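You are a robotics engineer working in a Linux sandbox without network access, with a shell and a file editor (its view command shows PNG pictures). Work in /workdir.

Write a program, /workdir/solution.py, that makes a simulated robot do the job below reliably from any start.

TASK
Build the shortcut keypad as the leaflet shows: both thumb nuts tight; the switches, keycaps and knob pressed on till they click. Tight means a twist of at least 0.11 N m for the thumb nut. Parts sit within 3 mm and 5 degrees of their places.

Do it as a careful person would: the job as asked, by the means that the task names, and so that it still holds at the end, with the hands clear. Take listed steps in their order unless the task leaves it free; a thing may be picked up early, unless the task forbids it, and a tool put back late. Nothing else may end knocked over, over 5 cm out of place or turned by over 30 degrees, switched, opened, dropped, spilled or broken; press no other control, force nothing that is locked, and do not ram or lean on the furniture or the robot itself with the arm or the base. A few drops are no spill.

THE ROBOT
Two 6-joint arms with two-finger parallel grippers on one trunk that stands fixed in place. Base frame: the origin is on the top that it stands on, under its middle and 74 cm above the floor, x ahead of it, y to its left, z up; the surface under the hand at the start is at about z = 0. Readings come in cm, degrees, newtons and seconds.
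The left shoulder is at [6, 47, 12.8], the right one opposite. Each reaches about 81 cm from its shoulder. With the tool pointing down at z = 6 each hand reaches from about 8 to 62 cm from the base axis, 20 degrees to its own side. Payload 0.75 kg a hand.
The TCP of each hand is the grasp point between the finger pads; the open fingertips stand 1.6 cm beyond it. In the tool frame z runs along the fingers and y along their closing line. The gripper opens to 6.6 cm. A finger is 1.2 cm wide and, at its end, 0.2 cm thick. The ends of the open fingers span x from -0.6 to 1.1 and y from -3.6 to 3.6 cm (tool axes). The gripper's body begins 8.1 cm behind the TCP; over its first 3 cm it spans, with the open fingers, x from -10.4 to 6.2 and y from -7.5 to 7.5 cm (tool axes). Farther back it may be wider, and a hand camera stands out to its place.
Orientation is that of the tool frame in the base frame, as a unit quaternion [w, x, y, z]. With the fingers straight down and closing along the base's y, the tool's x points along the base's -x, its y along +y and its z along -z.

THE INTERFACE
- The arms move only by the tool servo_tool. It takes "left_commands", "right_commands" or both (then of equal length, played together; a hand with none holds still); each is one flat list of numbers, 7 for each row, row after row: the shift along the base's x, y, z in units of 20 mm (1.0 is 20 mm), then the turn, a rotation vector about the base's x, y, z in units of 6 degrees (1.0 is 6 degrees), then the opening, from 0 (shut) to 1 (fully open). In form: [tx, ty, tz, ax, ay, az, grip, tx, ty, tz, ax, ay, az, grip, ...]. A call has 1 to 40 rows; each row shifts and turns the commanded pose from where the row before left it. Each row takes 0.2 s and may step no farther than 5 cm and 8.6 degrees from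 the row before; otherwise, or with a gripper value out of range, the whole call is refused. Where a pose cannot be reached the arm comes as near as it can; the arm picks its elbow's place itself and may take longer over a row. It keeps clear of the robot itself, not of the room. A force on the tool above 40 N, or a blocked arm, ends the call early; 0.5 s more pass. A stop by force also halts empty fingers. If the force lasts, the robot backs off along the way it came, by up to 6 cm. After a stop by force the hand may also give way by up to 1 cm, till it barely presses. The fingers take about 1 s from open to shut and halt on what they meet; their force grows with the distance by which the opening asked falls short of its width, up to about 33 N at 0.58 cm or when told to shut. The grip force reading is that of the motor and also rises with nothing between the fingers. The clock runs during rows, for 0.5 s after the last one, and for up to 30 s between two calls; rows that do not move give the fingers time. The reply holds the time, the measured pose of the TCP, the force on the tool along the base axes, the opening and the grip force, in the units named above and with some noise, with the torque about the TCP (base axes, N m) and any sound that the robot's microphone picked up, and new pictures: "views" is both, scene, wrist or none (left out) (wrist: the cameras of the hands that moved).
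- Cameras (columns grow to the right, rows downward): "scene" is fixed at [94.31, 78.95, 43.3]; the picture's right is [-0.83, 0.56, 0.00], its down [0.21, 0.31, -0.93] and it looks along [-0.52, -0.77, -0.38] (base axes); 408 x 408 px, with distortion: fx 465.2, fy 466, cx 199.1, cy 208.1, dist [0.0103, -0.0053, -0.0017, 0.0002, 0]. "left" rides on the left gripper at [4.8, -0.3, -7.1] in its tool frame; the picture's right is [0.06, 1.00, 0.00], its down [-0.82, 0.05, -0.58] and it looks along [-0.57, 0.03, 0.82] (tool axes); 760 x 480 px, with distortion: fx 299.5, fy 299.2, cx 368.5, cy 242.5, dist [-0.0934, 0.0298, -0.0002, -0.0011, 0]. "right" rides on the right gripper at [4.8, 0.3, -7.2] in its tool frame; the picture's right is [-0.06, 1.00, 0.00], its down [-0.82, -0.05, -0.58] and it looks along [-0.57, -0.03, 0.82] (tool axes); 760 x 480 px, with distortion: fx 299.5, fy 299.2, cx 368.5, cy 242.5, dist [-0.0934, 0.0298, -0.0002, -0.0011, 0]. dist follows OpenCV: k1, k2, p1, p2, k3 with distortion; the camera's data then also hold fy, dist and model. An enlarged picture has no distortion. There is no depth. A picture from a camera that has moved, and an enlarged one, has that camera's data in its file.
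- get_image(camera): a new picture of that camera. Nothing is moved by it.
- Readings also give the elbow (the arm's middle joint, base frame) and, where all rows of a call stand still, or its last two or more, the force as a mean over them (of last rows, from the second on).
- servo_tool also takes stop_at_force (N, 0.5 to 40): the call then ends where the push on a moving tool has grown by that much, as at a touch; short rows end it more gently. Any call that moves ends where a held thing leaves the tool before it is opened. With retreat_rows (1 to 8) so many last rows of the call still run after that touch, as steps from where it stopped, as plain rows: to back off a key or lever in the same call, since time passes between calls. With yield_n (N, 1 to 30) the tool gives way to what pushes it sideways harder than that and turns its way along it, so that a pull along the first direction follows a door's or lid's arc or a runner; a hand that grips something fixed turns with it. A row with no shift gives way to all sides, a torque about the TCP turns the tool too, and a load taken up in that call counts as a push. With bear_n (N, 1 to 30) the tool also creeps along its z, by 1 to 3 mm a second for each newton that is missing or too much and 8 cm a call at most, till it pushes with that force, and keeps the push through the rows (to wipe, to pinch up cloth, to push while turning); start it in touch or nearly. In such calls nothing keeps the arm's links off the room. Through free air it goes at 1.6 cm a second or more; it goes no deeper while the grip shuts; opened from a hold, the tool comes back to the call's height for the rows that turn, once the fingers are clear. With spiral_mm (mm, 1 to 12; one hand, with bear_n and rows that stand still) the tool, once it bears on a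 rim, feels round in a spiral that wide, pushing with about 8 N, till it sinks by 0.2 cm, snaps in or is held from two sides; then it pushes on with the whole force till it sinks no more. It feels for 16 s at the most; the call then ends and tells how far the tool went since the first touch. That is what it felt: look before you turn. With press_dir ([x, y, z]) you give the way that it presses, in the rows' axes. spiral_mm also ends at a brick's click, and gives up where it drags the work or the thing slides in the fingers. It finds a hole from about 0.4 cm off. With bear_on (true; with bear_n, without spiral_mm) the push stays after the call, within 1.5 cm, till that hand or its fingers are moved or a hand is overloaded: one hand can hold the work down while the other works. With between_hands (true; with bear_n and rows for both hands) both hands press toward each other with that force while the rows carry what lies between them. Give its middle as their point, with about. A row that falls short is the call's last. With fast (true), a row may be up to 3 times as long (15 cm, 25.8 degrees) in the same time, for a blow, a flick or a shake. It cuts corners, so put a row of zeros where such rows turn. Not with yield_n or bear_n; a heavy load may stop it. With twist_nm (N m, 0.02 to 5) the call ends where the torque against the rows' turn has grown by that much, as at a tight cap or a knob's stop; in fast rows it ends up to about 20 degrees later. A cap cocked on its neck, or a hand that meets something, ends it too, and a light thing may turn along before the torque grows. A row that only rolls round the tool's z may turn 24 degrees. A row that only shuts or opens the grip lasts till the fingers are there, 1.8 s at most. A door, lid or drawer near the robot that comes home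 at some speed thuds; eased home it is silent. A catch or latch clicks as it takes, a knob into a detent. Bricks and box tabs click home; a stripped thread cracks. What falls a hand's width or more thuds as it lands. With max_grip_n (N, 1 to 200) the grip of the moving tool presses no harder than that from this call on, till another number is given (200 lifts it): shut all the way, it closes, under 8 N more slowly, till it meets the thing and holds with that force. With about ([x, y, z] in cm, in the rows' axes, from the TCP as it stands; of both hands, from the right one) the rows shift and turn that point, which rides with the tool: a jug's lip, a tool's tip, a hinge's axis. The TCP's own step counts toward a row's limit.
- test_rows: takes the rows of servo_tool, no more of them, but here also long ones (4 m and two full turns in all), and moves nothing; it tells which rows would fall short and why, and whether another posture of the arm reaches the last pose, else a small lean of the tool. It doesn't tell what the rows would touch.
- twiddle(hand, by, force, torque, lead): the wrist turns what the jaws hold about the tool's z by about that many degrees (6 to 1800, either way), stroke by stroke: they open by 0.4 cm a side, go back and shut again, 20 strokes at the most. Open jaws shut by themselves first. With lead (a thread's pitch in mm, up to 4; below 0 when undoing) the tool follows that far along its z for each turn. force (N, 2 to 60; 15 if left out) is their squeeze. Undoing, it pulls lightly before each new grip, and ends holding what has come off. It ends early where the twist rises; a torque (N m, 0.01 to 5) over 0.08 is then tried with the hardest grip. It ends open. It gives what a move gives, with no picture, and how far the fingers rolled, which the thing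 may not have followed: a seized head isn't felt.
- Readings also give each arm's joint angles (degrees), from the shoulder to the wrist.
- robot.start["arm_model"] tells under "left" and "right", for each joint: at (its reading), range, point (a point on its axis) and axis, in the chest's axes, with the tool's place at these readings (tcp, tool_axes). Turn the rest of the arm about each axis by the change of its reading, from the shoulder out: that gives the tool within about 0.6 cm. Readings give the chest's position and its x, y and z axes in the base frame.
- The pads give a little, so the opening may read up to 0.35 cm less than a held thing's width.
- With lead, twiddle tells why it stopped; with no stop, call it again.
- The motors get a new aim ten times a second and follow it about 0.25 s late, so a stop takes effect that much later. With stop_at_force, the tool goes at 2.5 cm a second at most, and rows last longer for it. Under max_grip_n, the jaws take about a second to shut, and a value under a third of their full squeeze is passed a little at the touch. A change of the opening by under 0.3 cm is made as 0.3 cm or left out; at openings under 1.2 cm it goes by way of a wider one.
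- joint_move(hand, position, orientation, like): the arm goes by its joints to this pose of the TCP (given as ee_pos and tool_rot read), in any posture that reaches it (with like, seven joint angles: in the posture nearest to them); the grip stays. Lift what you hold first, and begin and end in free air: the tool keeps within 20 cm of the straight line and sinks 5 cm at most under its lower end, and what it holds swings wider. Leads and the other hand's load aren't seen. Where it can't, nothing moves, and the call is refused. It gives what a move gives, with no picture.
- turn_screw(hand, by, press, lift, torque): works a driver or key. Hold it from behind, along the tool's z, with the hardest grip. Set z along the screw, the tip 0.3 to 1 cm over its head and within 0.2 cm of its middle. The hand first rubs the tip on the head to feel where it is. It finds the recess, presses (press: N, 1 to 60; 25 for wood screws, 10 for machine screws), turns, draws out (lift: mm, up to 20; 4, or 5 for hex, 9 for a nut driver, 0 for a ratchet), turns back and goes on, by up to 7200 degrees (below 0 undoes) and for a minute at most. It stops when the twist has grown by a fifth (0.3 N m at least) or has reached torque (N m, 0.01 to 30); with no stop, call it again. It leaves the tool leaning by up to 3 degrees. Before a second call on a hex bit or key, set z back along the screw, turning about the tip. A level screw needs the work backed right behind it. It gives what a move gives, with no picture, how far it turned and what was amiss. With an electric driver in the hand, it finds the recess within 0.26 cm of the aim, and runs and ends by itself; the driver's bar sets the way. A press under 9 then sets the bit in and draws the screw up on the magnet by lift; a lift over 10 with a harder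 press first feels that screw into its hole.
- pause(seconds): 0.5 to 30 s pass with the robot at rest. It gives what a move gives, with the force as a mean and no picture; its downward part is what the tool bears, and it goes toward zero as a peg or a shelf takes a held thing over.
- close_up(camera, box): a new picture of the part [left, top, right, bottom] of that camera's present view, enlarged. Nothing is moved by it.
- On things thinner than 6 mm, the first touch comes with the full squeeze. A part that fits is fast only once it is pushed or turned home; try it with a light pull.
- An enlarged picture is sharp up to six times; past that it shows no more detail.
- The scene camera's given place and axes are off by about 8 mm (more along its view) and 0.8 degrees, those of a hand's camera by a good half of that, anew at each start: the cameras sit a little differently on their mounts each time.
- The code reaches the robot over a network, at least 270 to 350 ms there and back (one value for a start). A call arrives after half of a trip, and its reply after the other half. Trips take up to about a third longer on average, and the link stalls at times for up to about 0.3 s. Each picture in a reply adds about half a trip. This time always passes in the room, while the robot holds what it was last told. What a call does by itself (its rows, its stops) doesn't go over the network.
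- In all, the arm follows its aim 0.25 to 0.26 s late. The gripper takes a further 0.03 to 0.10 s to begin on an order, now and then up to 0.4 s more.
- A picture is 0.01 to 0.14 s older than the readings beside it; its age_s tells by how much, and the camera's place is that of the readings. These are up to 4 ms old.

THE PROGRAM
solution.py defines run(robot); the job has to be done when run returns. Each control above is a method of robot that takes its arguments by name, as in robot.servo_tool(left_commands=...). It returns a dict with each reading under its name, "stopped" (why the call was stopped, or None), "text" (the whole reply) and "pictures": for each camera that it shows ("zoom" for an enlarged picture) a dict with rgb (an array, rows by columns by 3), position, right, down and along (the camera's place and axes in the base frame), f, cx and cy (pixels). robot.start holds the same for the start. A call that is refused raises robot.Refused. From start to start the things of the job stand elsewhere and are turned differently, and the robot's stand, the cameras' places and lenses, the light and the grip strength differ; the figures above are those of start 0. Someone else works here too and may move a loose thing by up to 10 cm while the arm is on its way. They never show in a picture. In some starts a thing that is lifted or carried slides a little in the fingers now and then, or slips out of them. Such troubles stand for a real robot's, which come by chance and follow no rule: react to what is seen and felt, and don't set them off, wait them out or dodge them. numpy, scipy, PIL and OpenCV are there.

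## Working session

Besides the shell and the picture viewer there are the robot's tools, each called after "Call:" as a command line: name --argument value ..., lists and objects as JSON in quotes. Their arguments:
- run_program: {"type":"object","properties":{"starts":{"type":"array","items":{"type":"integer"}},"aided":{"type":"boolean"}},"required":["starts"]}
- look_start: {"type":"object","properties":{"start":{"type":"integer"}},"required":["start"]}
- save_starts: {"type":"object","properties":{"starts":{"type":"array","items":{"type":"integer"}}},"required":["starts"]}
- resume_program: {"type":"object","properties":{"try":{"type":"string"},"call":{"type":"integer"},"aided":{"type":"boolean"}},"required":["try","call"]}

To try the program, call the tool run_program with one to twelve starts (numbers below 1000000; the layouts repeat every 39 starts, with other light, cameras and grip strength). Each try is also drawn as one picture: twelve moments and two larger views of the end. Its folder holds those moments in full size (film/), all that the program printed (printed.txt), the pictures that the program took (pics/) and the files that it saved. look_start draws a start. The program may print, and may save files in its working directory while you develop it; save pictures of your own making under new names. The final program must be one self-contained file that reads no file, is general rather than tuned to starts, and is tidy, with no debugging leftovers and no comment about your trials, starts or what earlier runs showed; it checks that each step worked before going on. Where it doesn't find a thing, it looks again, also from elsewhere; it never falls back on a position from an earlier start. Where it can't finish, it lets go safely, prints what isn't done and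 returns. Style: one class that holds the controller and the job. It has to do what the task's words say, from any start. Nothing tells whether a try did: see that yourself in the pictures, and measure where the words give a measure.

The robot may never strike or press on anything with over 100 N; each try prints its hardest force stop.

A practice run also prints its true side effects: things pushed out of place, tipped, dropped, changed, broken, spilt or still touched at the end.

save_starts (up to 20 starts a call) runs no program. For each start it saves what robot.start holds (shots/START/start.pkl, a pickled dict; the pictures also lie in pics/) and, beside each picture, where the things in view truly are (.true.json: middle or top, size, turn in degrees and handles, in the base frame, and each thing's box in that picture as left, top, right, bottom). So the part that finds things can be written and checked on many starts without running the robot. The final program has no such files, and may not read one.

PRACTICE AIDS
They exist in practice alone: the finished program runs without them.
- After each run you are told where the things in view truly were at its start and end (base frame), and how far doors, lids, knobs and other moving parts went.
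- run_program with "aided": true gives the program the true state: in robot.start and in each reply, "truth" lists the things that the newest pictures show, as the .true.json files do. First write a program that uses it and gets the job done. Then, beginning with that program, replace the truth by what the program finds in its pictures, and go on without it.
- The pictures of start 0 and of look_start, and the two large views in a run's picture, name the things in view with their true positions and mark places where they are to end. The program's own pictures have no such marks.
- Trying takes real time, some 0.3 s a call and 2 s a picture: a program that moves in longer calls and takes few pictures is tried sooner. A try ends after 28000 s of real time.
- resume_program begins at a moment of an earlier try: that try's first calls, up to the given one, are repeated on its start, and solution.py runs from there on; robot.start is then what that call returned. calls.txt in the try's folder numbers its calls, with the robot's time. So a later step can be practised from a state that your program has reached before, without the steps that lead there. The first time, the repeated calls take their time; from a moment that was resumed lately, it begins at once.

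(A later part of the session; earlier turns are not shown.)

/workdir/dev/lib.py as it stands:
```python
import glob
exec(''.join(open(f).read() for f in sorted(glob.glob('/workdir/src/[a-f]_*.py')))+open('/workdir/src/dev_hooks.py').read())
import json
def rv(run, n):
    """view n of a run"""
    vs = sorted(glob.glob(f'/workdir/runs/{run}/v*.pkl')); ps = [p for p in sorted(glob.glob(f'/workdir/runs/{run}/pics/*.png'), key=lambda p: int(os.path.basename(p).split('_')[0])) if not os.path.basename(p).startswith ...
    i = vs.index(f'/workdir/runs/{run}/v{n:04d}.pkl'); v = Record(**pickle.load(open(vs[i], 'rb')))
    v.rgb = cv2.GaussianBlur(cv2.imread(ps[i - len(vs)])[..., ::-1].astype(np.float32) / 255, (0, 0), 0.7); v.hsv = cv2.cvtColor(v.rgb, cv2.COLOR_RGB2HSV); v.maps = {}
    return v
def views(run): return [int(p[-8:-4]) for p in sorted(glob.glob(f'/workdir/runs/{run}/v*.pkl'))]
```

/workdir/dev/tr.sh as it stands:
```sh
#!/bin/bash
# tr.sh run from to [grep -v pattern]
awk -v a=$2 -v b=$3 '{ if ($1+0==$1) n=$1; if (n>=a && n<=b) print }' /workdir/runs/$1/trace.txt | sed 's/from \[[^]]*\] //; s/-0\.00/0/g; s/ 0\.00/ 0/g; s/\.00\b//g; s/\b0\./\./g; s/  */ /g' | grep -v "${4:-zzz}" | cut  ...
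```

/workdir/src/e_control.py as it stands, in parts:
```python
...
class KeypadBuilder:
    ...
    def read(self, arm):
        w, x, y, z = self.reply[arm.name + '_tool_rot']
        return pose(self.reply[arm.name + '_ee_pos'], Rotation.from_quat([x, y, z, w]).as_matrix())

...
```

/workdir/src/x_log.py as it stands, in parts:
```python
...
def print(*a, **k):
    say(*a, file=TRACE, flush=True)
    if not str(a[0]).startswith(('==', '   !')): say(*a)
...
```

```bash
cd /workdir; cat src/d_layout.py
```

```text
# ---------------------------------------------------------------- room on the bench (for one pose or arrays of them)

REACH = 59.3
HAND_BALLS = np.array([(0.3, 3.4, 1.3, 0.5), (0.3, -3.4, 1.3, 0.5), (0, 3.5, -4, 2.5), (0, -3.5, -4, 2.5), (0, 5.5, -10, 2.5),
                       (0, -5.5, -10, 2.5), (-8, 0, -10, 3.2), (4.5, 0, -9.5, 2.8), (0, 0, -HAND_LENGTH, 4)])
BENCH_TURNS = np.arange(-90, 46, 7.5)
CASE_RIM = np.array([(x, y, 0) for x in np.linspace(-10.2, 10.2, 13) for y in (-2.7, 2.7)])


def spread_out(frames, points):
    return points @ np.swapaxes(frames[..., :3, :3], -1, -2) + frames[..., None, :3, 3]


def off_leaflet(leaflet, points):
    """How far points lie outside the leaflet, whose frame is at the left end of its front edge."""
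    x, y, z = np.moveaxis(carry(inv(leaflet), points), -1, 0)
    outside = np.stack([np.abs(x + 21) - 21, np.maximum(0.454 * z - 0.891 * y, np.maximum(z - 26.5, y - 19.3))])
    return norm(np.maximum(outside, 0), axis=0) + np.minimum(outside.max(0), 0)


def off_tray(tray, points):
    outside = np.abs(carry(inv(tray), points)[..., :2]) - (10.8, 9.8)
    return norm(np.maximum(outside, 0), axis=-1) + np.minimum(outside.max(-1), 0) - 1.2


def leeway(shoulder, leaflet, tools):
    """What an arm has to spare at these tool poses: the least of its reach, its wrist's roll and its gap to the leaflet."""
    balls = spread_out(tools, HAND_BALLS[:, :3])
    wrist = balls[..., -1, :] - shoulder
    waist, rise, _ = arm_angles(wrist)
    outward = UPPER_ARM[0] * np.cos(rise) + UPPER_ARM[2] * np.sin(rise)
    elbow = np.stack([outward * np.cos(waist), outward * np.sin(waist),
                      UPPER_ARM[2] * np.cos(rise) - UPPER_ARM[0] * np.sin(rise)], -1)
    links = shoulder + np.concatenate([np.linspace(0.6 * elbow, elbow, 3, axis=-2), np.linspace(elbow, wrist, 6, axis=-2)], -2)
    roll = wrap(np.degrees(np.arctan2(-tools[..., 0, 1], tools[..., 1, 1]) - waist))
    gap = np.minimum(off_leaflet(leaflet, links).min(-1) - 3.5, (off_leaflet(leaflet, balls) - HAND_BALLS[:, 3]).min(-1))
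    return np.min([REACH - norm(wrist, axis=-1), (ROLL_LIMIT - np.abs(roll)) / 3, 1.5 * gap], 0)


def bench_grid(leaflet):
    """Places for the case, in rows along the leaflet's front edge."""
    along, across = np.arange(-48.0, 26), np.arange(-36, 16, 0.5)
    places = np.tile([flat(yaw=angle) for angle in BENCH_TURNS], (len(along), len(across), 1, 1, 1))
    places[..., 0, 3], places[..., 1, 3] = along[:, None, None], across[:, None]
    return leaflet @ places


def travel_costs(tolls, fees, start):
    """For each hold and each cell of a grid: the least sum of tolls for the cells passed and fees for the holds taken."""
    costs = np.full(tolls.shape, np.inf)
    while True:
        resting = costs.min(0)
        resting[start] = 0
        better = np.minimum(resting + fees, minimum_filter(costs, (1, 3, 3, 3), mode='nearest') + tolls)
        if (better == costs).all():
            return costs
        costs = better


def first_leg(costs, fees, start, goal):
    """Traces the cheapest way back from a goal. Gives its first hold and the cells passed with that."""
    resting, cells, hold = costs.min(0), [goal], None
    while cells[-1] != start:
        here = cells[-1]
        if hold is None or costs[hold][here] >= resting[here] + fees[hold][here]:
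            hold, cells = np.argmin([layer[here] for layer in costs]), [here]
        near = np.clip(np.add(here, list(product((-1, 0, 1), repeat=3))), 0, np.array(resting.shape) - 1)
        cells.append(tuple(near[np.argmin(costs[hold][tuple(near.T)] + 0.02 * norm(near - start, axis=1))]))
    return hold, tuple(np.transpose(cells[::-1]))
```

```bash
cd /workdir; cat > dev/t53.py <<'E'
import pickle,glob,numpy as np,collections
D=collections.defaultdict(list)
for p in sorted(glob.glob('/workdir/runs/03[123]*/')):
    L=pickle.load(open(p+'log.pkl','rb'))
    if 'keypad is built' not in open(p+'printed.txt').read(): continue
    for e in L[::-1]:
        t=e[2].get('truth'); t=t['things'] if isinstance(t,dict) else t or []
        N={x['name']:x for x in t}
        c=[x for x in t if 'keypad case' in x['name']]
        if c and any('knob' in x['name'] and x['centre'][2]<3.45 for x in t):
            c=c[0]; y=np.radians(c['yaw']); R=np.array([[np.cos(y),np.sin(y)],[-np.sin(y),np.cos(y)]])
            for x in t:
                d=R@(np.array(x['centre'][:2])-c['centre'][:2])
                if abs(d[0])<10 and abs(d[1])<2: D[x['name']+(' %+.0f'%d[0] if 'nut' in x['name'] or 'key switch' in x['name'] else '')].append(d)
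            break
for k,v in D.items(): print(k,len(v),np.mean(v,0).round(3),np.std(v,0).round(3))
E
python3 dev/t53.py; python3 dev/t42.py 033 nut | cut -c1-200
```

```text
keypad case 28 [0. 0.] [0. 0.]
brass weight 28 [-0.007 -0.001] [0.045 0.039]
keypad board 28 [-0.017  0.013] [0.06  0.058]
switch plate 28 [-0.007 -0.004] [0.065 0.056]
thumb nut -9 28 [-8.609  0.51 ] [0.033 0.056]
thumb nut +9 28 [8.597 0.493] [0.034 0.063]
key switch +2 28 [ 1.787 -0.003] [0.07  0.062]
key switch -3 28 [-3.01   0.006] [0.071 0.062]
key switch -6 7 [-5.508e+00  1.000e-03] [0.011 0.064]
key switch -1 24 [-0.627 -0.005] [0.05  0.062]
red keycap 28 [-5.41   0.008] [0.071 0.069]
yellow keycap 28 [-3.01   0.006] [0.071 0.062]
green keycap 28 [-0.609 -0.004] [0.065 0.058]
blue keycap 28 [ 1.787 -0.003] [0.07  0.062]
volume knob 28 [ 5.087 -0.012] [0.055 0.062]
key switch -5 21 [-5.378  0.01 ] [0.05  0.071]
key switch -0 4 [-0.499  0.002] [0.001 0.024]
22 155 l 25 z  3.24 Fz 10.8  | d -0.01  0.15 zc 4.1 tilt 0 | d -0.12  0.06 zc 3.8 tilt 1
22 164 l 25 z  2.55 Fz 4.1  | d -0.42 -0.15 zc 5.1 tilt 4 | d -0.40  0.05 zc 4.0 tilt 5
22 175 l 25 z  2.64 Fz 4.1  | d  3.43  0.15 zc 4.2 tilt 3 | d  3.33  0.16 zc 3.3 tilt 3
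22 186 l 25 z  2.94 Fz 11.1  | d -0.10  0.01 zc 4.1 tilt 3 | d -0.00  0.00 zc 3.6 tilt 0
22 320 l 25 z  2.92 Fz 10.6  | d -0.01  0.05 zc 4.3 tilt 1 | d -0.01 -0.05 zc 3.6 tilt 0
23 156 l 12 z  2.76 Fz 8.3  | d  0.07 -0.05 zc 4.4 tilt 0 | d -0.02  0.05 zc 3.6 tilt 0
23 310 r -0 z  3.01 Fz 16.6  | d -0.01  0.05 zc 4.1 tilt 0 | d -0.01  0.05 zc 3.5 tilt 0
24 142 l 25 z  2.87 Fz 10.4  | d  0.08  0.05 zc 4.4 tilt 0 | d -0.02  0.05 zc 3.6 tilt 0
24 296 l 25 z  3.08 Fz 2.2  | d  0.11 -0.11 zc 4.3 tilt 0 | d -0.09  0.01 zc 3.7 tilt 4
24 302 l 25 z  3.23 Fz 11.6  | d -0.09  0.01 zc 4.2 tilt 2 | d -0.09  0.01 zc 3.9 tilt 2
24 308 l 25 z  2.89 Fz 11.0  | d  0.12  0.09 zc 4.1 tilt 1 | d -0.08  0.11 zc 3.6 tilt 0
25 261 l 12 z  2.82 Fz 7.5  | d -0.01  0.00 zc 4.3 tilt 0 | d -0.01  0.00 zc 3.6 tilt 0
25 407 l 25 z  3.17 Fz 11.8  | d  0.02  0.05 zc 4.2 tilt 1 | d -0.09 -0.04 zc 3.8 tilt 8
25 412 l 25 z  3.29 Fz 10.8  | d  0.02  0.05 zc 4.3 tilt 1 | d -0.30 -0.12 zc 3.9 tilt 2
25 421 l 25 z  3.20 Fz 11.7  | d  0.11  0.04 zc 4.3 tilt 2 | d  0.01 -0.05 zc 3.8 tilt 2
25 428 l 25 z  3.30 Fz 9.8  | d -0.19 -0.09 zc 4.2 tilt 2 | d -0.40 -0.17 zc 3.9 tilt 2
25 467 l 25 z  3.17 Fz 11.6  | d  0.01  0.00 zc 4.1 tilt 1 | d  0.02  0.05 zc 3.6 tilt 0
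25 473 l 25 z  3.43 Fz 13.4  | d -0.09  0.01 zc 4.1 tilt 2 | d -0.30 -0.18 zc 3.9 tilt 0
25 481 l 25 z  3.48 Fz 15.0  | d -0.01 -0.30 zc 4.1 tilt 1 | d -0.31 -0.38 zc 3.9 tilt 0
25 489 l 25 z  3.47 Fz 11.8  | d -0.19  0.01 zc 4.1 tilt 1 | d -0.48  0.09 zc 3.9 tilt 0
25 524 l 25 z  3.26 Fz 11.5  | d -0.08  0.06 zc 4.3 tilt 1 | d -0.29 -0.02 zc 3.9 tilt 1
25 538 l 25 z  3.24 Fz 12.3  | d  0.21  0.03 zc 4.3 tilt 0 | d -0.10 -0.14 zc 3.9 tilt 1
25 545 l 25 z  3.20 Fz 7.4  | d  0.13  0.24 zc 4.2 tilt 0 | d  0.12  0.14 zc 3.8 tilt 1
25 551 l 25 z  3.25 Fz 11.3  | d -0.27  0.28 zc 4.3 tilt 0 | d -0.38  0.09 zc 3.9 tilt 1
25 585 l 25 z  2.96 Fz 8.2  | d  0.02  0.15 zc 4.3 tilt 0 | d  0.01  0.00 zc 3.6 tilt 0
26 150 l 25 z  2.92 Fz 8.7  | d -0.03 -0.05 zc 4.2 tilt 0 | d -0.01 -0.10 zc 3.6 tilt 0
26 308 l 25 z  3.32 Fz 7.4  | d -0.11  0.02 zc 4.1 tilt 1 | d -0.42 -0.04 zc 3.9 tilt 1
26 319 l 25 z  3.27 Fz 10.8  | d -0.11  0.02 zc 4.1 tilt 1 | d -0.11  0.02 zc 3.8 tilt 1
26 326 l 25 z  2.98 Fz 10.1  | d  0.01  0.20 zc 4.3 tilt 2 | d -0.01  0.00 zc 3.6 tilt 0
28 134 l -0 z  3.00 Fz 15.8  | d -0.00  0.05 zc 4.2 tilt 0 | d -0.00  0.05 zc 3.5 tilt 0
28 264 l 25 z  3.13 Fz 10.5  | d -0.06 -0.08 zc 4.4 tilt 0 | d -0.06 -0.08 zc 3.8 tilt 2
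28 275 l 25 z  2.85 Fz 5.2  | d -0.06 -0.08 zc 4.3 tilt 3 | d -0.06 -0.08 zc 3.6 tilt 0
29 156 l 12 z  2.84 Fz 11.1  | d -0.10 -0.01 zc 4.2 tilt 1 | d -0.01  0.00 zc 3.6 tilt 0
29 281 l 25 z  3.17 Fz 11.4  | d -0.15 -0.01 zc 4.2 tilt 1 | d -0.15 -0.01 zc 3.8 tilt 7
29 286 l 25 z  3.01 Fz 9.4  | d -0.07  0.10 zc 4.2 tilt 8 | d -0.05  0.00 zc 3.7 tilt 6
30 133 l 25 z  2.85 Fz 8.4  | d -0.08  0.00 zc 4.3 tilt 0 | d  0.02 -0.00 zc 3.6 tilt 0
30 281 r -0 z  3.04 Fz 14.2  | d -0.00  0.10 zc 4.1 tilt 0 | d -0.00 -0.00 zc 3.5 tilt 0
31 129 l 25 z  2.83 Fz 10.9  | d  0.00 -0.09 zc 4.3 tilt 1 | d -0.08  0.03 zc 3.6 tilt 0
31 288 l 25 z  3.15 Fz 9.5  | d  0.06 -0.01 zc 4.3 tilt 0 | d -0.06 -0.09 zc 3.8 tilt 3
31 293 l 25 z  3.20 Fz 12.5  | d -0.05  0.06 zc 4.3 tilt 3 | d -0.07 -0.04 zc 3.9 tilt 1
31 298 l 25 z  2.90 Fz 9.5  | d  0.14  0.02 zc 4.3 tilt 1 | d -0.05  0.06 zc 3.6 tilt 0
32 141 l -0 z  2.95 Fz 13.8  | d  0.19  0.01 zc 4.2 tilt 1 | d -0.02  0.10 zc 3.6 tilt 0
32 276 l 25 z  2.86 Fz 6.0  | d -0.02 -0.05 zc 4.3 tilt 0 | d -0.02 -0.05 zc 3.6 tilt 0
33 146 l 25 z  3.26 Fz 10.5  | d  0.12 -0.10 zc 4.3 tilt 1 | d -0.09 -0.30 zc 3.9 tilt 0
33 157 l 25 z  2.87 Fz 10.8  | d -0.08  0.00 zc 4.3 tilt 1 | d  0.02 -0.00 zc 3.6 tilt 0
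33 282 l 25 z  2.96 Fz 10.3  | d  0.06 -0.05 zc 4.3 tilt 0 | d -0.04  0.05 zc 3.6 tilt 0
34 158 l -0 z  3.02 Fz 13.6  | d  0.14 -0.06 zc 4.1 tilt 1 | d  0.04  0.05 zc 3.6 tilt 0
34 288 l 25 z  3.04 Fz 9.8  | d  0.15 -0.09 zc 4.0 tilt 0 | d  0.04  0.00 zc 3.6 tilt 0
```

```bash
cd /workdir; W=200 dev/tr.sh 033_start22 146 190 "xxxx" | cut -c1-200
```

```text
 146 327.7 . fit case+plate [35.16 2.56 -.35 -.65 -.17 97.46] share 1 n 145 true [34.4, 1.7, 1.6] 95.0 0 d [.76 .86]
 146 327.7 . level [35.13 2.66 0 0 0 97.46] twist [7.70 -2.59 -2.54] lift -.39
 147 330.9 > mv l [33.38 12.13 5.97 -24.52 -3.46 97.70] err [-.05 -.05 .12 -.02 -.16 -.20] F [2.6, -1.0, -.3] sp 7.6 load z 4.42
 148 330.9 . held nut True share 1 n 105 moved [0 0 0 0 0 0] at [33.47 11.07 4.41 -.02 -.16 97.26] true [32.9, 10.3, 5.0] 97.0 0 d [.57 .77]
 149 330.9 . fit case+plate [35.31 2.62 -.03 .04 0 97.80] share .98 n 111 true [34.4, 1.7, 1.6] 95.0 0 d [.91 .92]
 149 330.9 . level [35.31 2.62 0 0 0 97.80] twist [7.67 -2.62 -2.53] lift -.37
 149 330.9 lower_on left [8.60 .50 0 0 0 0]
 154 342.0 > st l [33.50 12.08 5.27 -24.50 -3.61 98.04] True (.8 .2 1.7 -.2) (.8 .4 -.9 .3) (.6 -.5 2.8 -.0) (-.1 -.9 1.0 .3) (-.4 -.5 -.7 .2) F [1.0, -.6, -1.7] sp 7.5
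 155 344.0 > mv l [33.50 12.08 4.27 -24.50 -3.61 98.04] err [.10 -.11 .63 -.41 -.39 -.01] F [-.8, 1.2, 10.8] sp 7.5 load z 3.24
 156 346.0 > mv l [33.50 12.08 5.87 -24.50 -3.61 98.04] err [-.08 .17 -.42 .50 .35 -.17] F [.7, -1.7, -4.6] sp 7.5 load z 3.77
 157 346.0 . held nut True share 1 n 106 moved [-.01 0 0 0 0 0] at [33.55 11.24 3.77 .50 .35 97.62] true [32.9, 10.5, 4.4] 97.0 3 d [.65 .74]
 158 346.0 . fit case+plate [35.23 3.02 .42 2.59 .36 98.46] share .98 n 117 true [34.2, 2.0, 2.0] 96.0 3 d [1.03 1.02]
 158 346.0 . level [35.26 2.81 0 0 0 98.46] twist [6.40 -4.90 -2.35] lift -1.23
 163 357.4 > st l [33.35 12.26 5.27 -24.46 -3.89 98.70] True (-1.7 -.4 -1.3 -.2) (-.6 -.1 2.8 -.1) (.5 -.3 1.7 -.0) (-.7 -.4 .4 -.1) (.2 -.4 .5 .0) F [1.7, -1.7, -1.5] sp 7.3
 164 359.6 > mv l [33.35 12.26 4.27 -24.46 -3.89 98.70] err [-.08 .01 -.04 .04 .16 -.02] F [.7, -.2, 4.1] sp 7.3 load z 2.55
 165 359.6 . held nut True share 1 n 106 moved [0 0 0 0 0 0] at [33.42 11.25 2.55 .04 .16 98.44] true [32.8, 10.4, 4.0] 98.0 5 d [.62 .85]
 166 359.6 . fit case+plate [34.65 6.26 -.61 -1.82 -.26 98.85] share .60 n 90 true [34.2, 2.3, 1.6] 96.0 0 d [.45 3.96]
 166 359.6 . level [34.63 6.42 0 0 0 98.85] twist [7.30 -3.29 -2.48] lift -.42
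 166 359.6 is_centred left [8.60 .50 0 0 0 0] -> False
 167 364.2 > mv l [32.65 15.86 5.88 -24.44 -4.06 99.09] err [-.02 -.05 .28 -.36 -.30 -.12] F [.8, -.6, .7] sp 8.0 load z 4.49
 168 364.2 . held nut True share 1 n 106 moved [0 0 0 0 0 0] at [32.80 14.78 4.49 -.36 -.30 98.74] true [32.3, 14.2, 5.1] 98.0 3 d [.50 .58]
 169 364.2 . fit case+plate [34.74 6.23 .05 -.07 -.01 98.80] share .60 n 67 true [34.2, 2.3, 1.6] 96.0 0 d [.54 3.93]
 169 364.2 . level [34.74 6.24 0 0 0 98.80] twist [7.33 -3.23 -2.49] lift -.46
 174 376.4 > st l [32.68 15.79 5.28 -24.44 -4.03 99.04] True (-.7 1.6 -1.1 .1) (.6 -.5 .6 -.1) (.6 -1.0 1.1 .0) (-.3 .6 -.7 .1) (.5 .3 -.5 .3) F [1.7, -1.0, -1.1] sp 7.7
 175 378.4 > mv l [32.68 15.79 4.28 -24.44 -4.03 99.04] err [.04 -.01 .04 .05 .23 .37] F [1.8, .3, 4.1] sp 7.0 load z 2.64
 176 378.4 . held nut True share 1 n 106 moved [0 0 0 0 0 0] at [32.88 14.76 2.64 .05 .23 99.17] true [32.3, 14.1, 3.3] 98.0 3 d [.58 .66]
 177 378.4 . fit case+plate [34.87 6.25 .04 .02 0 98.96] share .46 n 48 true [34.2, 2.3, 1.6] 96.0 0 d [.67 3.95]
 177 378.4 . fit case+plate [35.38 3 .02 .10 0 98.92] share .55 n 78 true [34.2, 2.3, 1.6] 96.0 0 d [1.18 .70]
 177 378.4 is_centred left [8.60 .50 0 0 0 0] -> False
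 178 384.2 > mv l [33.31 12.54 5.88 -24.43 -4.08 99.16] err [.02 .04 -.07 -.04 -.01 .19] F [-.6, -.8, -.4] sp 7.2 load z 4.13
 179 384.2 . held nut True share 1 n 106 moved [0 0 0 0 0 0] at [33.50 11.56 4.13 -.04 -.01 99.11] true [32.9, 10.8, 4.9] 99.0 3 d [.60 .76]
 180 384.2 . fit case+plate [35.14 3.11 -.07 -.12 -.04 98.68] share 1 n 112 true [34.2, 2.3, 1.6] 96.0 0 d [.94 .81]
 180 384.2 . level [35.13 3.13 0 0 0 98.68] twist [7.37 -3.11 -2.49] lift -.37
 185 395.2 > st l [33.26 12.47 5.28 -24.45 -3.98 98.92] True (-.2 .7 -1.3 .0) (.2 -1.3 1.0 -.1) (1.6 -.9 1.4 -.1) (-.0 -1.1 .1 -.0) (-.0 .3 -.7 -.0) F [2.0, -2.8, -.2] sp 7.2
 186 397.2 > mv l [33.26 12.47 4.28 -24.45 -3.98 98.92] err [-.04 .05 .34 -.22 .07 -.11] F [-1.1, 4.3, 11.1] sp 7.2 load z 2.94
 187 397.2 . held nut True share 1 n 106 moved [.01 0 0 -.01 0 0] at [33.37 11.51 2.94 -.23 .06 98.57] true [32.8, 10.7, 3.5] 98.0 0 d [.57 .81]
 188 397.2 . fit case+plate [35.16 3.09 .02 .02 -.02 98.90] share .96 n 107 true [34.2, 2.2, 1.6] 96.0 0 d [.96 .89]
 188 397.2 . level [35.15 3.09 0 0 0 98.90] twist [7.34 -3.11 -2.49] lift -.38
 188 397.2 is_centred left [8.60 .50 0 0 0 0] -> True
 188 397.2 release left 4
 190 402.1 > mv l [33.24 12.55 8.31 -24.54 -3.72 99.02] err [.01 .03 -.10 .09 .06 -.17] F [4.0, -3.7, -.5] sp 7.3
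```

```bash
cd /workdir; W=180 dev/tr.sh 033_start28 232 250 "xxxx" | cut -c1-180; echo; W=180 dev/tr.sh 033_start26 452 464 "xxxx" | cut -c1-180
```

```text
 232 504.0 > roll 15 14.8 [42.12 14.71 4.53 1.86 -.10 33.64] twist .195 F [-8.1, 7.2, 4.2] op 2.38 {(8.6, .5): np.float64(2153.9)}
 233 505.1 > roll 4 3.7 [42.12 14.70 4.53 1.87 -.14 29.97] twist .198 F [-2.8, 3.8, 6.6] op 2.38 {(8.6, .5): np.float64(2168.7000000000003)}
 234 506.3 > roll 4 4.0 [42.13 14.70 4.52 1.76 -.20 25.97] twist .327 F [-2.4, 2.8, 6.9] op 2.38 {(8.6, .5): np.float64(2172.4)}
 236 510.4 > mv l [42.07 14.68 8.25 1.93 .06 24.55] err [.02 .06 .05 .22 .06 -.11] F [.3, -1.3, -.6] sp 8.0
 237 510.4 . fit case+plate [40.52 6.27 -.05 .20 -.10 76.16] share .99 n 151 true [40.5, 6.2, 1.6] 76.0 0 d [.02 .07]
 237 510.4 . level [40.50 6.24 0 0 0 76.16] twist [.47 .24 1.95] lift .15
 238 510.4 . fit nut [42.09 14.75 2.40 .05 -.12 76.16] share 1 n 156 true [42.1, 14.7, 3.0] 62.0 0 d [-.01 .05]
 238 510.4 is_seated left nut [8.60 .50 0 0 0 0] 2.30 -> True
== state 238 before nut 4 t 510.4
 238 510.4 bring_case 2
 238 510.4 screw_on (-8.60,.50)
 238 510.4 start_nut (-8.60,.50) None
 238 510.4 find_part left nut
 239 516.6 > mv l [51.54 31.87 16.39 -20 0 90] err [-.04 .11 .01 .49 0 -.42] F [3.5, -1.4, .7] sp 7.9
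 240 516.6 . fit tray [51.66 34.04 .15 .13 -.50 90.23] share .99 n 178 true [51.5, 34.0, .6] 90.0 0 d [.16 .04]
 240 516.6 . level [51.52 34 0 0 0 90.23] twist [.20 .67 1.95] lift 0
 240 516.6 . fit nut [56.76 27.03 .41 -.02 -.02 90.23] share 1 n 26 true [56.7, 27.0, 1.1] 90.0 0 d [.06 .03]
 240 516.6 . fit nut [51.06 31.88 .44 0 .02 90.23] share .50 n 13 true [56.7, 27.0, 1.1] 90.0 0 d [-5.64 4.88]
 240 516.6 . fit nut [50.89 36.84 .47 -.01 0 90.23] share .42 n 11 true [56.7, 27.0, 1.1] 90.0 0 d [-5.81 9.84]
 240 516.6 . fit nut [51.02 26.98 .43 -.02 .01 90.23] share .42 n 11 true [56.7, 27.0, 1.1] 90.0 0 d [-5.68 -.02]
 240 516.6 . fit nut [50.80 41.77 .46 0 0 90.23] share .42 n 11 true [56.7, 27.0, 1.1] 90.0 0 d [-5.90 14.77]
 240 516.6 . fit nut [40.05 52.35 .48 0 .02 90.23] share .35 n 9 true [56.7, 27.0, 1.1] 90.0 0 d [-16.65 25.35]
 240 516.6 . fit nut [42.37 23.65 .44 -.01 0 90.23] share .42 n 11 true [42.1, 14.7, 3.0] 62.0 0 d [.27 8.95]
 240 516.6 spot_part view nut [51.52 34 .45] 22 -> [56.75 27.03 .45 0 0 90.23]
 240 516.6 choose_grasp left nut [56.75 27.03 .45 0 0 90.23] ([37.96 -1.99 3 0 0 76.16],[37.96 -1.99 6 0 0 76.16]) -> ([56.75 27.03 .45 0 0 90.23],[.98 0 1.90 0 25 0])
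 240 516.6 pick left nut [56.75 27.03 .45 0 0 90.23] [.98 0 1.90 0 25 0]
 241 520.6 > mv l [56.74 28.01 7.35 -25 -.10 90.23] err [0 .14 -.02 .18 -.06 .03] F [-3.8, 2.1, -1.1] sp 6.0
 242 520.6 . fit tray [51.53 34.02 -.02 -.06 -.32 90.30] share 1 n 132 true [51.5, 34.0, .6] 90.0 0 d [.03 .02]
 242 520.6 . level [51.49 34.03 0 0 0 90.30] twist [.15 1 1.95] lift -.02
 242 520.6 . fit nut [56.75 27.03 .45 0 0 90.23] share 0 n 0 true [57.8, 36.5, 1.1] 92.0 0 d [-1.05 -9.47]
Setback with the thumb nut: the thumb nut is not where it was expected.
 242 520.6 recover
 243 523.5 > mv l [56.74 28.15 10 -24.76 .14 90.32] err [.01 .04 -.17 .08 -.08 .02] F [-1.9, .1, -1.7] sp 5.2
 243 523.5 bring_case 2
 243 523.5 screw_on (-8.60,.50)
 243 523.5 start_nut (-8.60,.50) None
 243 523.5 find_part left nut
 244 527.1 > mv l [56.75 24.89 16.39 -20 0 90] err [.05 -.05 -.08 -.09 .29 .16] F [8.9, -3.2, 2.4] sp 1.8
 245 527.1 . fit nut [57.79 35.53 2.28 0 .01 90.23] share .58 n 15 true [57.8, 36.5, 1.1] 92.0 0 d [-.01 -.97]
 245 527.1 . fit nut [51.36 40.29 2.37 -.02 -.01 90.23] share .42 n 11 true [57.8, 36.5, 1.1] 92.0 0 d [-6.44 3.79]
 245 527.1 . fit nut [43.62 23.55 2.27 -.01 0 90.23] share .58 n 11 true [42.1, 14.7, 3.0] 62.0 0 d [1.52 8.85]
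 245 527.1 . fit nut [51.62 25.71 2.28 .02 0 90.23] share .38 n 10 true [57.8, 36.5, 1.1] 92.0 0 d [-6.18 -10.79]
 245 527.1 . fit nut [51.41 31.29 2.34 -.02 0 90.23] share .35 n 9 true [57.8, 36.5, 1.1] 92.0 0 d [-6.39 -5.21]
 245 527.1 . fit nut [51.21 35.80 2.30 0 .01 90.23] share .38 n 10 true [57.8, 36.5, 1.1] 92.0 0 d [-6.59 -.70]
 245 527.1 spot_part view nut [56.75 27.03 2.30] 15 -> None
 245 527.1 . fit nut [57.79 36.56 .18 -.01 0 90.23] share 1 n 26 true [57.8, 36.5, 1.1] 92.0 0 d [-.01 .06]
 245 527.1 . fit nut [50.92 26.11 .19 .02 0 90.23] share .50 n 13 true [57.8, 36.5, 1.1] 92.0 0 d [-6.88 -10.39]
 245 527.1 . fit nut [50.90 31.50 .21 -.01 0 90.23] share .50 n 13 true [57.8, 36.5, 1.1] 92.0 0 d [-6.90 -5]
 245 527.1 . fit nut [50.71 36.82 .25 -.02 0 90.23] share .42 n 11 true [57.8, 36.5, 1.1] 92.0 0 d [-7.09 .32]
 245 527.1 . fit nut [42.23 23.44 .23 -.02 -.01 90.23] share .50 n 11 true [42.1, 14.7, 3.0] 62.0 0 d [.13 8.74]
 245 527.1 . fit nut [51.24 40.66 .29 -.01 -.01 90.23] share .38 n 10 true [57.8, 36.5, 1.1] 92.0 0 d [-6.56 4.16]
 245 527.1 . fit nut [45.60 31.43 .18 .01 0 90.23] share .64 n 9 true [57.8, 36.5, 1.1] 92.0 0 d [-12.20 -5.07]
 245 527.1 spot_part view nut [56.75 27.03 .20] 15 -> [57.79 36.42 .45 0 0 90.23]
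 245 527.1 choose_grasp left nut [57.79 36.42 .45 0 0 90.23] ([37.96 -1.99 3 0 0 76.16],[37.96 -1.99 6 0 0 76.16]) -> ([57.79 36.42 .45 0 0 90.23],[.98 0 1.90 0 25 0])
 245 527.1 pick left nut [57.79 36.42 .45 0 0 90.23] [.98 0 1.90 0 25 0]
 246 531.5 > mv l [57.78 37.39 7.35 -25 -.10 90.23] err [-.05 -.01 -.01 .09 -.02 -.06] F [-4.6, -.2, -.7] sp 6.0
 247 531.5 . fit tray [51.53 33.94 .02 -.06 .11 90.41] share .85 n 81 true [51.5, 34.0, .6] 90.0 0 d [.03 -.06]
 247 531.5 . level [51.55 33.95 0 0 0 90.41] twist [.23 .91 1.95] lift -.03
 247 531.5 . fit nut [57.89 36.49 .40 0 0 90.23] share 1 n 24 true [57.8, 36.5, 1.1] 92.0 0 d [.09 -.01]
 248 531.5 . fit nut [57.87 36.50 .38 -.02 -.03 90.23] share 1 n 159 true [57.8, 36.5, 1.1] 92.0 0 d [.07 0]
 249 535.4 > mv l [57.86 37.47 4.28 -25 -.10 90.23] err [.08 .06 .06 -.26 -.19 .04] F [-6.5, .1, -1.8] sp 6.6
 250 535.4 . fit nut [57.92 36.48 .36 0 .01 90.23] share 1 n 24 true [57.8, 36.5, 1.1] 92.0 0 d [.12 -.02]

 453 854.2 > mv l [34.47 1.16 8.13 -.67 .18 76.64] err [.01 .03 -.05 -.09 -.07 .16] F [2.3, -1.3, -1.2] sp 3.4
 454 854.2 . fit case+plate+jaws [34.25 9.52 .10 -.23 .10 94.03] share .80 n 181 true [34.2, 10.1, 1.6] 95.0 0 d [.05 -.58]
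 454 854.2 . level [34.26 9.55 0 0 0 94.03] twist [-2.54 1.14 -1.92] lift -.03
 455 854.2 . fit nut [34.40 1.04 2.38 -.05 .06 94.03] share .92 n 145 true [34.4, 1.5, 3.0] -14.0 0 d [0 -.46]
 455 854.2 is_seated left nut [-8.60 .50 0 0 0 0] 2.30 -> True
== state 455 before switch 5 t 854.2
 455 854.2 bring_case 3
 455 854.2 press_on switch -5.40
 455 854.2 find_part left switch
 456 861.3 > mv l [55.07 16.64 16.39 -16.38 -11.47 125] err [-.09 .20 .19 .07 -.20 .11] F [.5, -.1, -.8] sp 3.2
 457 861.3 . fit tray [53.60 18.23 0 -.41 .92 83.30] share .99 n 160 true [53.9, 18.7, .6] 83.0 0 d [-.30 -.47]
 457 861.3 . level [53.87 18.35 0 0 0 83.30] twist [-1.70 .58 -1.93] lift -.02
 457 861.3 . fit switch [52.80 15.97 .44 .01 .02 83.31] share 1 n 23 true [52.8, 16.3, 1.2] 83.0 0 d [0 -.33]
 457 861.3 . fit switch [52.21 10.99 .42 -.01 .03 83.19] share 1 n 33 true [52.3, 11.3, 1.2] 83.0 0 d [-.09 -.31]
 457 861.3 . fit switch [53.99 25.87 .46 .01 .02 83.64] share 1 n 32 true [54.0, 26.2, 1.2] 83.0 0 d [-.01 -.33]
 457 861.3 . fit switch [53.39 20.92 .44 .01 .01 83.02] share 1 n 29 true [53.4, 21.2, 1.2] 83.0 0 d [-.01 -.28]
 457 861.3 . fit switch [42.20 8.23 .46 -.02 .01 111.60] share .55 n 13 true [52.3, 11.3, 1.2] 83.0 0 d [-10.10 -3.07]
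 457 861.3 spot_part view switch [53.87 18.35 .45] 22 -> [52.80 15.97 .45 0 0 83.31]
 457 861.3 choose_grasp left switch [52.80 15.97 .45 0 0 83.31] ([34.64 4.17 1.82 0 0 94.03],[34.64 4.17 6 0 0 94.03]) -> ([52.80 15.97 .45 0 0 83.31],[.66 0 2.13 0 12 0])
 457 861.3 pick left switch [52.80 15.97 .45 0 0 83.31] [.66 0 2.13 0 12 0]
 458 865.5 > mv l [52.88 16.62 7.58 -11.92 1.40 83.31] err [-.08 .10 0 -.17 -.20 -.04] F [-4.3, 2.5, -2.9] sp 3.3
 459 865.5 . fit tray [53.86 18.50 -.17 .62 -.21 82.87] share 1 n 87 true [53.9, 18.7, .6] 83.0 0 d [-.04 -.20]
 459 865.5 . level [53.83 18.42 0 0 0 82.87] twist [-2.33 .41 -1.93] lift .17
 459 865.5 . fit switch [52.79 15.98 .46 0 0 82.88] share 0 n 15 true [52.3, 11.3, 1.2] 83.0 0 d [.49 4.68]
Setback with the key switch: the key switch is not where it was expected.
 459 865.5 recover
 460 868.1 > mv l [52.80 16.72 10 -12.71 1.41 83.26] err [0 .05 -.24 -.01 -.16 .02] F [12.9, -7.0, 2.1] sp 2.9
 460 868.1 bring_case 3
 460 868.1 press_on switch -5.40
 460 868.1 find_part left switch
 461 872.2 > mv l [54.03 14.21 16.39 -16.38 -11.47 125] err [-.04 .06 .29 -.16 -.54 .06] F [10.5, -6.4, 4.6] sp 2.9
 462 872.2 . fit switch [53.43 20.18 2.28 0 .02 83.91] share .67 n 30 true [53.4, 21.2, 1.2] 83.0 0 d [.03 -1.02]
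 462 872.2 . fit switch [58.34 12.17 2.26 0 -.04 83.79] share .81 n 31 true [58.6, 12.6, 1.2] 84.0 0 d [-.26 -.43]
 462 872.2 . fit switch [52.31 10.92 2.30 -.01 .04 83.31] share .58 n 31 true [52.3, 11.3, 1.2] 83.0 0 d [.01 -.38]
 462 872.2 . fit switch [53.98 24.75 2.26 -.01 .04 84.22] share .65 n 26 true [54.0, 26.2, 1.2] 83.0 0 d [-.02 -1.45]
 462 872.2 . fit switch [49.28 24.98 2.30 .02 0 81.18] share .41 n 18 true [54.0, 26.2, 1.2] 83.0 0 d [-4.72 -1.22]
 462 872.2 spot_part view switch [52.80 15.97 2.30] 15 -> [53.30 20.76 .45 0 0 83.91]
 462 872.2 choose_grasp left switch [53.30 20.76 .45 0 0 83.91] ([34.64 4.17 1.82 0 0 94.03],[34.64 4.17 6 0 0 94.03]) -> ([53.30 20.76 .45 0 0 83.91],[.33 0 2.15 0 0 0])
 462 872.2 pick left switch [53.30 20.76 .45 0 0 83.91] [.33 0 2.15 0 0 0]
 463 876.1 > mv l [53.33 21.09 7.60 0 0 83.91] err [-.07 0 .18 -.23 -.14 -.13] F [.1, -.4, .3] sp 3.4
 464 876.1 . fit tray [53.99 18.39 .20 -.22 -.29 82.93] share 1 n 78 true [53.9, 18.7, .6] 83.0 0 d [.09 -.31]
 464 876.1 . level [53.95 18.42 0 0 0 82.93] twist [-2.29 .77 -1.92] lift -.01
 464 876.1 . fit switch [53.46 20.97 .48 -.02 -.01 82.92] share 1 n 56 true [53.4, 21.2, 1.2] 83.0 0 d [.06 -.23]
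```

```bash
cd /workdir; cat > dev/t54.py <<'E'
import re,glob,sys,numpy as np,collections
D=collections.defaultdict(list)
num=lambda s: np.array(s.replace(',',' ').split(),float)
for p in sorted(glob.glob('/workdir/runs/03[123]*/')):
    T=open(p+'trace.txt').read().split('\n'); on=False
    for i,l in enumerate(T):
        if ' pick ' in l: held=l.split()[4]; tilt=abs(round(float(l.split('[')[2].split()[4]))); on=False
        if ' lower_on ' in l: on=True
        if ' release ' in l or 'recover' in l: on=False
        if on and '> mv' in l and '> st' in T[i-1]:
            g,e,F=[num(x) for x in re.findall(r'\[(.*?)\]',l)]
            sh=np.array([6,47 if l.split()[4]=='l' else -47]); r=g[:2]-sh; R=np.linalg.norm(r); r/=R; t=np.array([-r[1],r[0]])
            kind=held if held in('nut','knob','switch','board','plate') else 'cap'
            D[kind,tilt,F[2]>7].append([R,e[:2]@r,e[:2]@t,e[2],F[2],e[3:5]@t,e[3:5]@r])
for k in sorted(D): v=np.array(D[k]); print(k,len(v),'R rad tan z Fz tiltT tiltR',v.mean(0).round(2),'sd',v.std(0)[1:4].round(2))
E
python3 dev/t54.py
```

```text
('board', 15, np.False_) 11 R rad tan z Fz tiltT tiltR [ 5.262e+01  1.000e-02 -1.000e-02 -3.000e-02  3.310e+00 -2.000e-02
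  4.000e-02] sd [0.04 0.03 0.09]
('board', 15, np.True_) 1 R rad tan z Fz tiltT tiltR [53.97  0.06  0.    0.53 14.2  -0.11 -0.08] sd [0. 0. 0.]
('board', 25, np.False_) 26 R rad tan z Fz tiltT tiltR [ 5.776e+01 -1.000e-02 -0.000e+00  2.000e-02  2.940e+00 -3.000e-02
 -2.000e-02] sd [0.05 0.03 0.13]
('board', 25, np.True_) 3 R rad tan z Fz tiltT tiltR [ 5.837e+01  1.800e-01 -2.000e-02  5.700e-01  1.257e+01 -4.300e-01
  2.200e-01] sd [0.12 0.02 0.03]
('cap', 0, np.False_) 11 R rad tan z Fz tiltT tiltR [ 5.069e+01  2.000e-02  0.000e+00  3.100e-01  5.690e+00 -3.400e-01
 -4.000e-02] sd [0.07 0.03 0.17]
('cap', 0, np.True_) 175 R rad tan z Fz tiltT tiltR [ 4.945e+01  7.000e-02 -0.000e+00  5.700e-01  1.432e+01 -3.600e-01
 -3.000e-02] sd [0.06 0.04 0.26]
('cap', 12, np.False_) 11 R rad tan z Fz tiltT tiltR [ 5.551e+01  3.000e-02 -0.000e+00  2.700e-01  5.220e+00 -2.800e-01
 -8.000e-02] sd [0.03 0.03 0.06]
('cap', 12, np.True_) 29 R rad tan z Fz tiltT tiltR [ 5.539e+01  3.000e-02 -1.000e-02  2.600e-01  9.800e+00 -1.800e-01
 -5.000e-02] sd [0.07 0.04 0.06]
('cap', 25, np.True_) 3 R rad tan z Fz tiltT tiltR [ 2.689e+01  3.000e-02 -0.000e+00  2.400e-01  1.257e+01  1.000e-02
 -1.400e-01] sd [0.03 0.01 0.04]
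('knob', 0, np.False_) 26 R rad tan z Fz tiltT tiltR [ 4.607e+01  2.000e-02  1.000e-02  8.000e-02  3.900e+00 -1.400e-01
  2.000e-02] sd [0.05 0.04 0.16]
('knob', 0, np.True_) 49 R rad tan z Fz tiltT tiltR [ 4.678e+01  7.000e-02 -0.000e+00  4.600e-01  1.450e+01 -1.600e-01
 -3.000e-02] sd [0.07 0.04 0.08]
('knob', 12, np.False_) 8 R rad tan z Fz tiltT tiltR [ 4.497e+01  2.000e-02 -2.000e-02  6.000e-02  4.520e+00 -1.500e-01
 -1.000e-01] sd [0.06 0.04 0.11]
('knob', 12, np.True_) 7 R rad tan z Fz tiltT tiltR [ 4.507e+01  9.000e-02  4.000e-02  5.100e-01  1.449e+01 -4.000e-01
 -7.000e-02] sd [0.08 0.05 0.08]
('knob', 25, np.False_) 1 R rad tan z Fz tiltT tiltR [ 3.739e+01  1.000e-02 -2.000e-02 -1.000e-02  3.500e+00 -1.000e-02
 -2.700e-01] sd [0. 0. 0.]
('nut', 0, np.False_) 4 R rad tan z Fz tiltT tiltR [ 4.529e+01  2.000e-02 -1.000e-02  2.200e-01  5.000e+00  2.000e-02
 -2.000e-02] sd [0.02 0.03 0.17]
('nut', 0, np.True_) 27 R rad tan z Fz tiltT tiltR [ 4.552e+01  5.000e-02 -2.000e-02  4.000e-01  1.414e+01 -2.500e-01
  1.000e-02] sd [0.07 0.06 0.12]
('nut', 12, np.False_) 1 R rad tan z Fz tiltT tiltR [ 5.373e+01  1.200e-01  2.000e-02  3.000e-01  6.800e+00 -4.000e-02
 -1.800e-01] sd [0. 0. 0.]
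('nut', 12, np.True_) 16 R rad tan z Fz tiltT tiltR [48.74  0.05 -0.    0.44 11.31 -0.37 -0.06] sd [0.11 0.05 0.19]
('nut', 25, np.False_) 8 R rad tan z Fz tiltT tiltR [ 5.445e+01  4.000e-02 -1.000e-02  2.600e-01  4.650e+00 -2.000e-01
 -1.000e-01] sd [0.05 0.05 0.17]
('nut', 25, np.True_) 65 R rad tan z Fz tiltT tiltR [ 5.382e+01  1.000e-01 -2.000e-02  4.800e-01  1.063e+01 -4.600e-01
 -1.000e-01] sd [0.12 0.05 0.18]
('plate', 15, np.False_) 11 R rad tan z Fz tiltT tiltR [ 5.265e+01 -1.000e-02 -2.000e-02 -0.000e+00  2.940e+00 -1.100e-01
 -1.000e-02] sd [0.03 0.04 0.05]
('plate', 25, np.False_) 51 R rad tan z Fz tiltT tiltR [ 5.854e+01  3.000e-02  1.000e-02  2.200e-01  4.180e+00 -2.100e-01
  8.000e-02] sd [0.07 0.05 0.22]
('plate', 25, np.True_) 51 R rad tan z Fz tiltT tiltR [ 5.895e+01  1.400e-01  1.000e-02  6.000e-01  9.950e+00 -4.800e-01
  1.800e-01] sd [0.1  0.05 0.18]
('switch', 0, np.False_) 25 R rad tan z Fz tiltT tiltR [ 5.08e+01  1.00e-02  0.00e+00  1.90e-01  5.09e+00 -1.80e-01  0.00e+00] sd [0.05 0.03 0.12]
('switch', 0, np.True_) 57 R rad tan z Fz tiltT tiltR [ 4.623e+01  3.000e-02  1.000e-02  2.500e-01  1.128e+01 -1.400e-01
  4.000e-02] sd [0.04 0.05 0.13]
('switch', 12, np.False_) 20 R rad tan z Fz tiltT tiltR [ 5.192e+01  1.000e-02 -1.000e-02  1.800e-01  4.900e+00 -2.100e-01
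  1.000e-02] sd [0.07 0.03 0.09]
('switch', 12, np.True_) 66 R rad tan z Fz tiltT tiltR [47.68  0.05  0.    0.33 12.57 -0.19 -0.09] sd [0.05 0.03 0.15]
('switch', 25, np.False_) 2 R rad tan z Fz tiltT tiltR [ 4.826e+01  4.000e-02 -1.000e-02  1.300e-01  5.450e+00 -2.300e-01
  6.000e-02] sd [0.03 0.01 0.01]
('switch', 25, np.True_) 12 R rad tan z Fz tiltT tiltR [ 4.346e+01  4.000e-02 -1.000e-02  3.000e-01  1.117e+01 -3.200e-01
 -1.200e-01] sd [0.07 0.03 0.15]
```

```bash
cd /workdir; cat > dev/t55.py <<'E'
import pickle,glob,re,numpy as np
n=0
for p in sorted(glob.glob('/workdir/runs/0[23][0-9]*/')):
    try: T=open(p+'trace.txt').read().split('\n'); L=pickle.load(open(p+'log.pkl','rb'))
    except Exception: continue
    n+=1
    for i,l in enumerate(T):
        if l.startswith('Setback') and ('left the tool' in l or 'slipped' in l or 'askew' in l):
            k=int(T[i+1].split()[0]); name=l.split('with the ')[1].split(':')[0]
            def th(k):
                t=L[k-1][2].get('truth') if L[k-1] else None; t=t['things'] if isinstance(t,dict) else t or []
                return [(x['centre'],x['yaw'],x['tilt']) for x in t if name.split()[-1] in x['name'] and (name.split()[0] in x['name'] or name=='board')]
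            print(p.split('/')[-2],k,l[17:75],'|',th(k-1)[:4],'->',th(min(k+5,len(L)))[:4])
print(n)
E
python3 dev/t55.py | cut -c1-330; cd dev; python3 t44.py red 033_start26:606 033_start26:609 033_start26:592 2>&1 | tail -3; cat t44.py
```

```text
026_start4 88 switch plate: the right hand was stopped (stopped in row 6 | [([46.0, -36.8, 1.5], 107.0, 0)] -> [([45.9, -36.8, 1.5], 106.0, 0)]
030_start35 46 brass weight: the right hand was stopped (stopped in row 8 | [([59.0, -33.1, 0.9], 85.0, 0)] -> [([58.8, -33.3, 0.9], 86.0, 0)]
030_start35 60 brass weight: the right hand was stopped (stopped in row 6 | [([58.9, -33.3, 0.9], 86.0, 0)] -> [([58.7, -33.4, 0.9], 86.0, 0)]
031_start16 85 switch plate: the right hand was stopped (stopped in row 6 | [([45.7, -36.9, 1.5], 100.0, 0)] -> [([45.6, -36.8, 1.5], 99.0, 0)]
031_start4 694 yellow keycap: the left hand was stopped (stopped in row 1 | [([44.9, 11.1, 4.6], 92.0, 1)] -> [([38.8, 16.8, 0.6], 5.0, 0)]
031_start4 730 yellow keycap: the yellow keycap slipped out of the finger | [([40.1, 16.9, 4.8], 3.0, 2)] -> [([25.2, 31.9, 0.9], 145.0, 93)]
033_start25 116 switch plate: the right hand was stopped (stopped in row 1 | [([46.6, -17.7, 5.7], 71.0, 0)] -> [([44.2, -0.3, 1.8], 87.0, 7)]
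033_start26 597 red keycap: the left hand was stopped (stopped in row 13 ( | [([47.5, 21.9, 5.2], 83.0, 0)] -> []
033_start34 105 switch plate: the right hand was stopped (stopped in row 8 | [([43.8, -21.3, 1.5], 84.0, 0)] -> [([43.6, -21.3, 1.5], 82.0, 0)]
58
033_start26:606 0.7635135135135135 227 321 173 ang 17.256285581692207
033_start26:609 0.7986577181208053 210 290 141 ang 20.640053130232715
033_start26:592 0.9594594594594594 282 289 141 ang 21.127012289002156
from lib import *
import sys
ims=[]
for a in sys.argv[2:]:
    run,n=a.split(':'); v=rv(run,int(n)); name=sys.argv[1]
    _,P,G=[f for f in v.fits if f[0]==name][-1]
    f=fit(v,alone(name),P,np.array((.3,.3,.3,1,1,6)),v.blockers,0,(5,3,2.5,2))
    print(a,f.share,f.count,len(f.samples.at),f.samples.crease.sum(),'ang',np.degrees(np.arccos(abs(P[:3,2]@P[:3,3]/norm(P[:3,3])))))
    c=project(v,carry(P,[(0,0,.65)]))[0]; r=int(2.0*v.lens[0,0]/P[2,3]); s=200/r
    im=cv2.warpAffine((v.rgb**0.6*255).astype(np.uint8)[...,::-1],np.array([[s,0,200-c[0]*s],[0,s,200-c[1]*s]]),(400,400),flags=cv2.INTER_CUBIC)
    for p,g,cr in zip(f.samples.at,f.samples.good,f.samples.crease): cv2.circle(im,tuple(((p-c)*s+200).astype(int)),2 if cr else 4,(0,255,255) if g else (0,0,255),-1)
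    ims.append(im)
cv2.imwrite('m.png',np.hstack(ims))
```

View /workdir/dev/m.png

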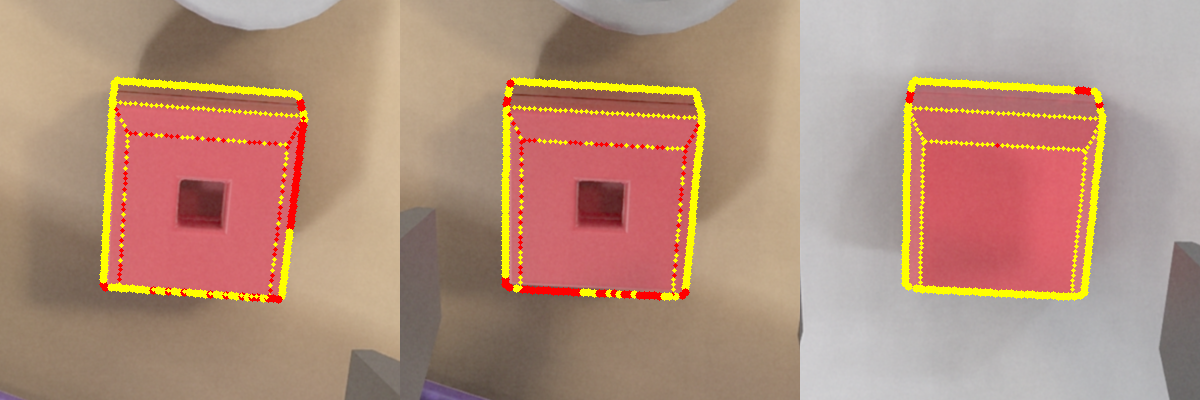

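```bash
cd /workdir; python3 - <<'E'
import pickle,numpy as np
s=pickle.load(open('/workdir/shots/0/start.pkl','rb'))
m=s['arm_model']['left']
print({k:(v if k in('range','at') else '') for k,v in m.items()})
E
ls runs/033_start26/film | head -20; python3 - <<'E'
import cv2,glob,numpy as np
fs=sorted(glob.glob('/workdir/runs/033_start26/film/*'))
ims=[cv2.imread(f) for f in fs]; print([i.shape for i in ims])
a=[cv2.resize(ims[k][90:330,120:400],None,fx=2.2,fy=2.2,interpolation=cv2.INTER_CUBIC) for k in (4,7,9)]
cv2.imwrite('/workdir/dev/m.png',np.hstack(a))
E
```

```text
{'at': [36.21, -12.08, 0.01, 89.15, 0.06, 103.44, 36.14], 'range': [[-175.0, 175.0], [-104.0, 70.0], [0.0, 0.0], [2.0, 178.0], [-175.0, 175.0], [-105.0, 126.0], [-175.0, 175.0]], 'point': '', 'axis': '', 'slides': '', 'tcp': '', 'tool_axes': ''}
00_0s.png
01_65s.png
02_124s.png
03_258s.png
04_399s.png
05_608s.png
06_835s.png
07_1030s.png
08_1270s.png
09_1732s.png
10_2130s.png
11_2585s.png
[(400, 640, 3), (400, 640, 3), (400, 640, 3), (400, 640, 3), (400, 640, 3), (400, 640, 3), (400, 640, 3), (400, 640, 3), (400, 640, 3), (400, 640, 3), (400, 640, 3), (400, 640, 3)]
```

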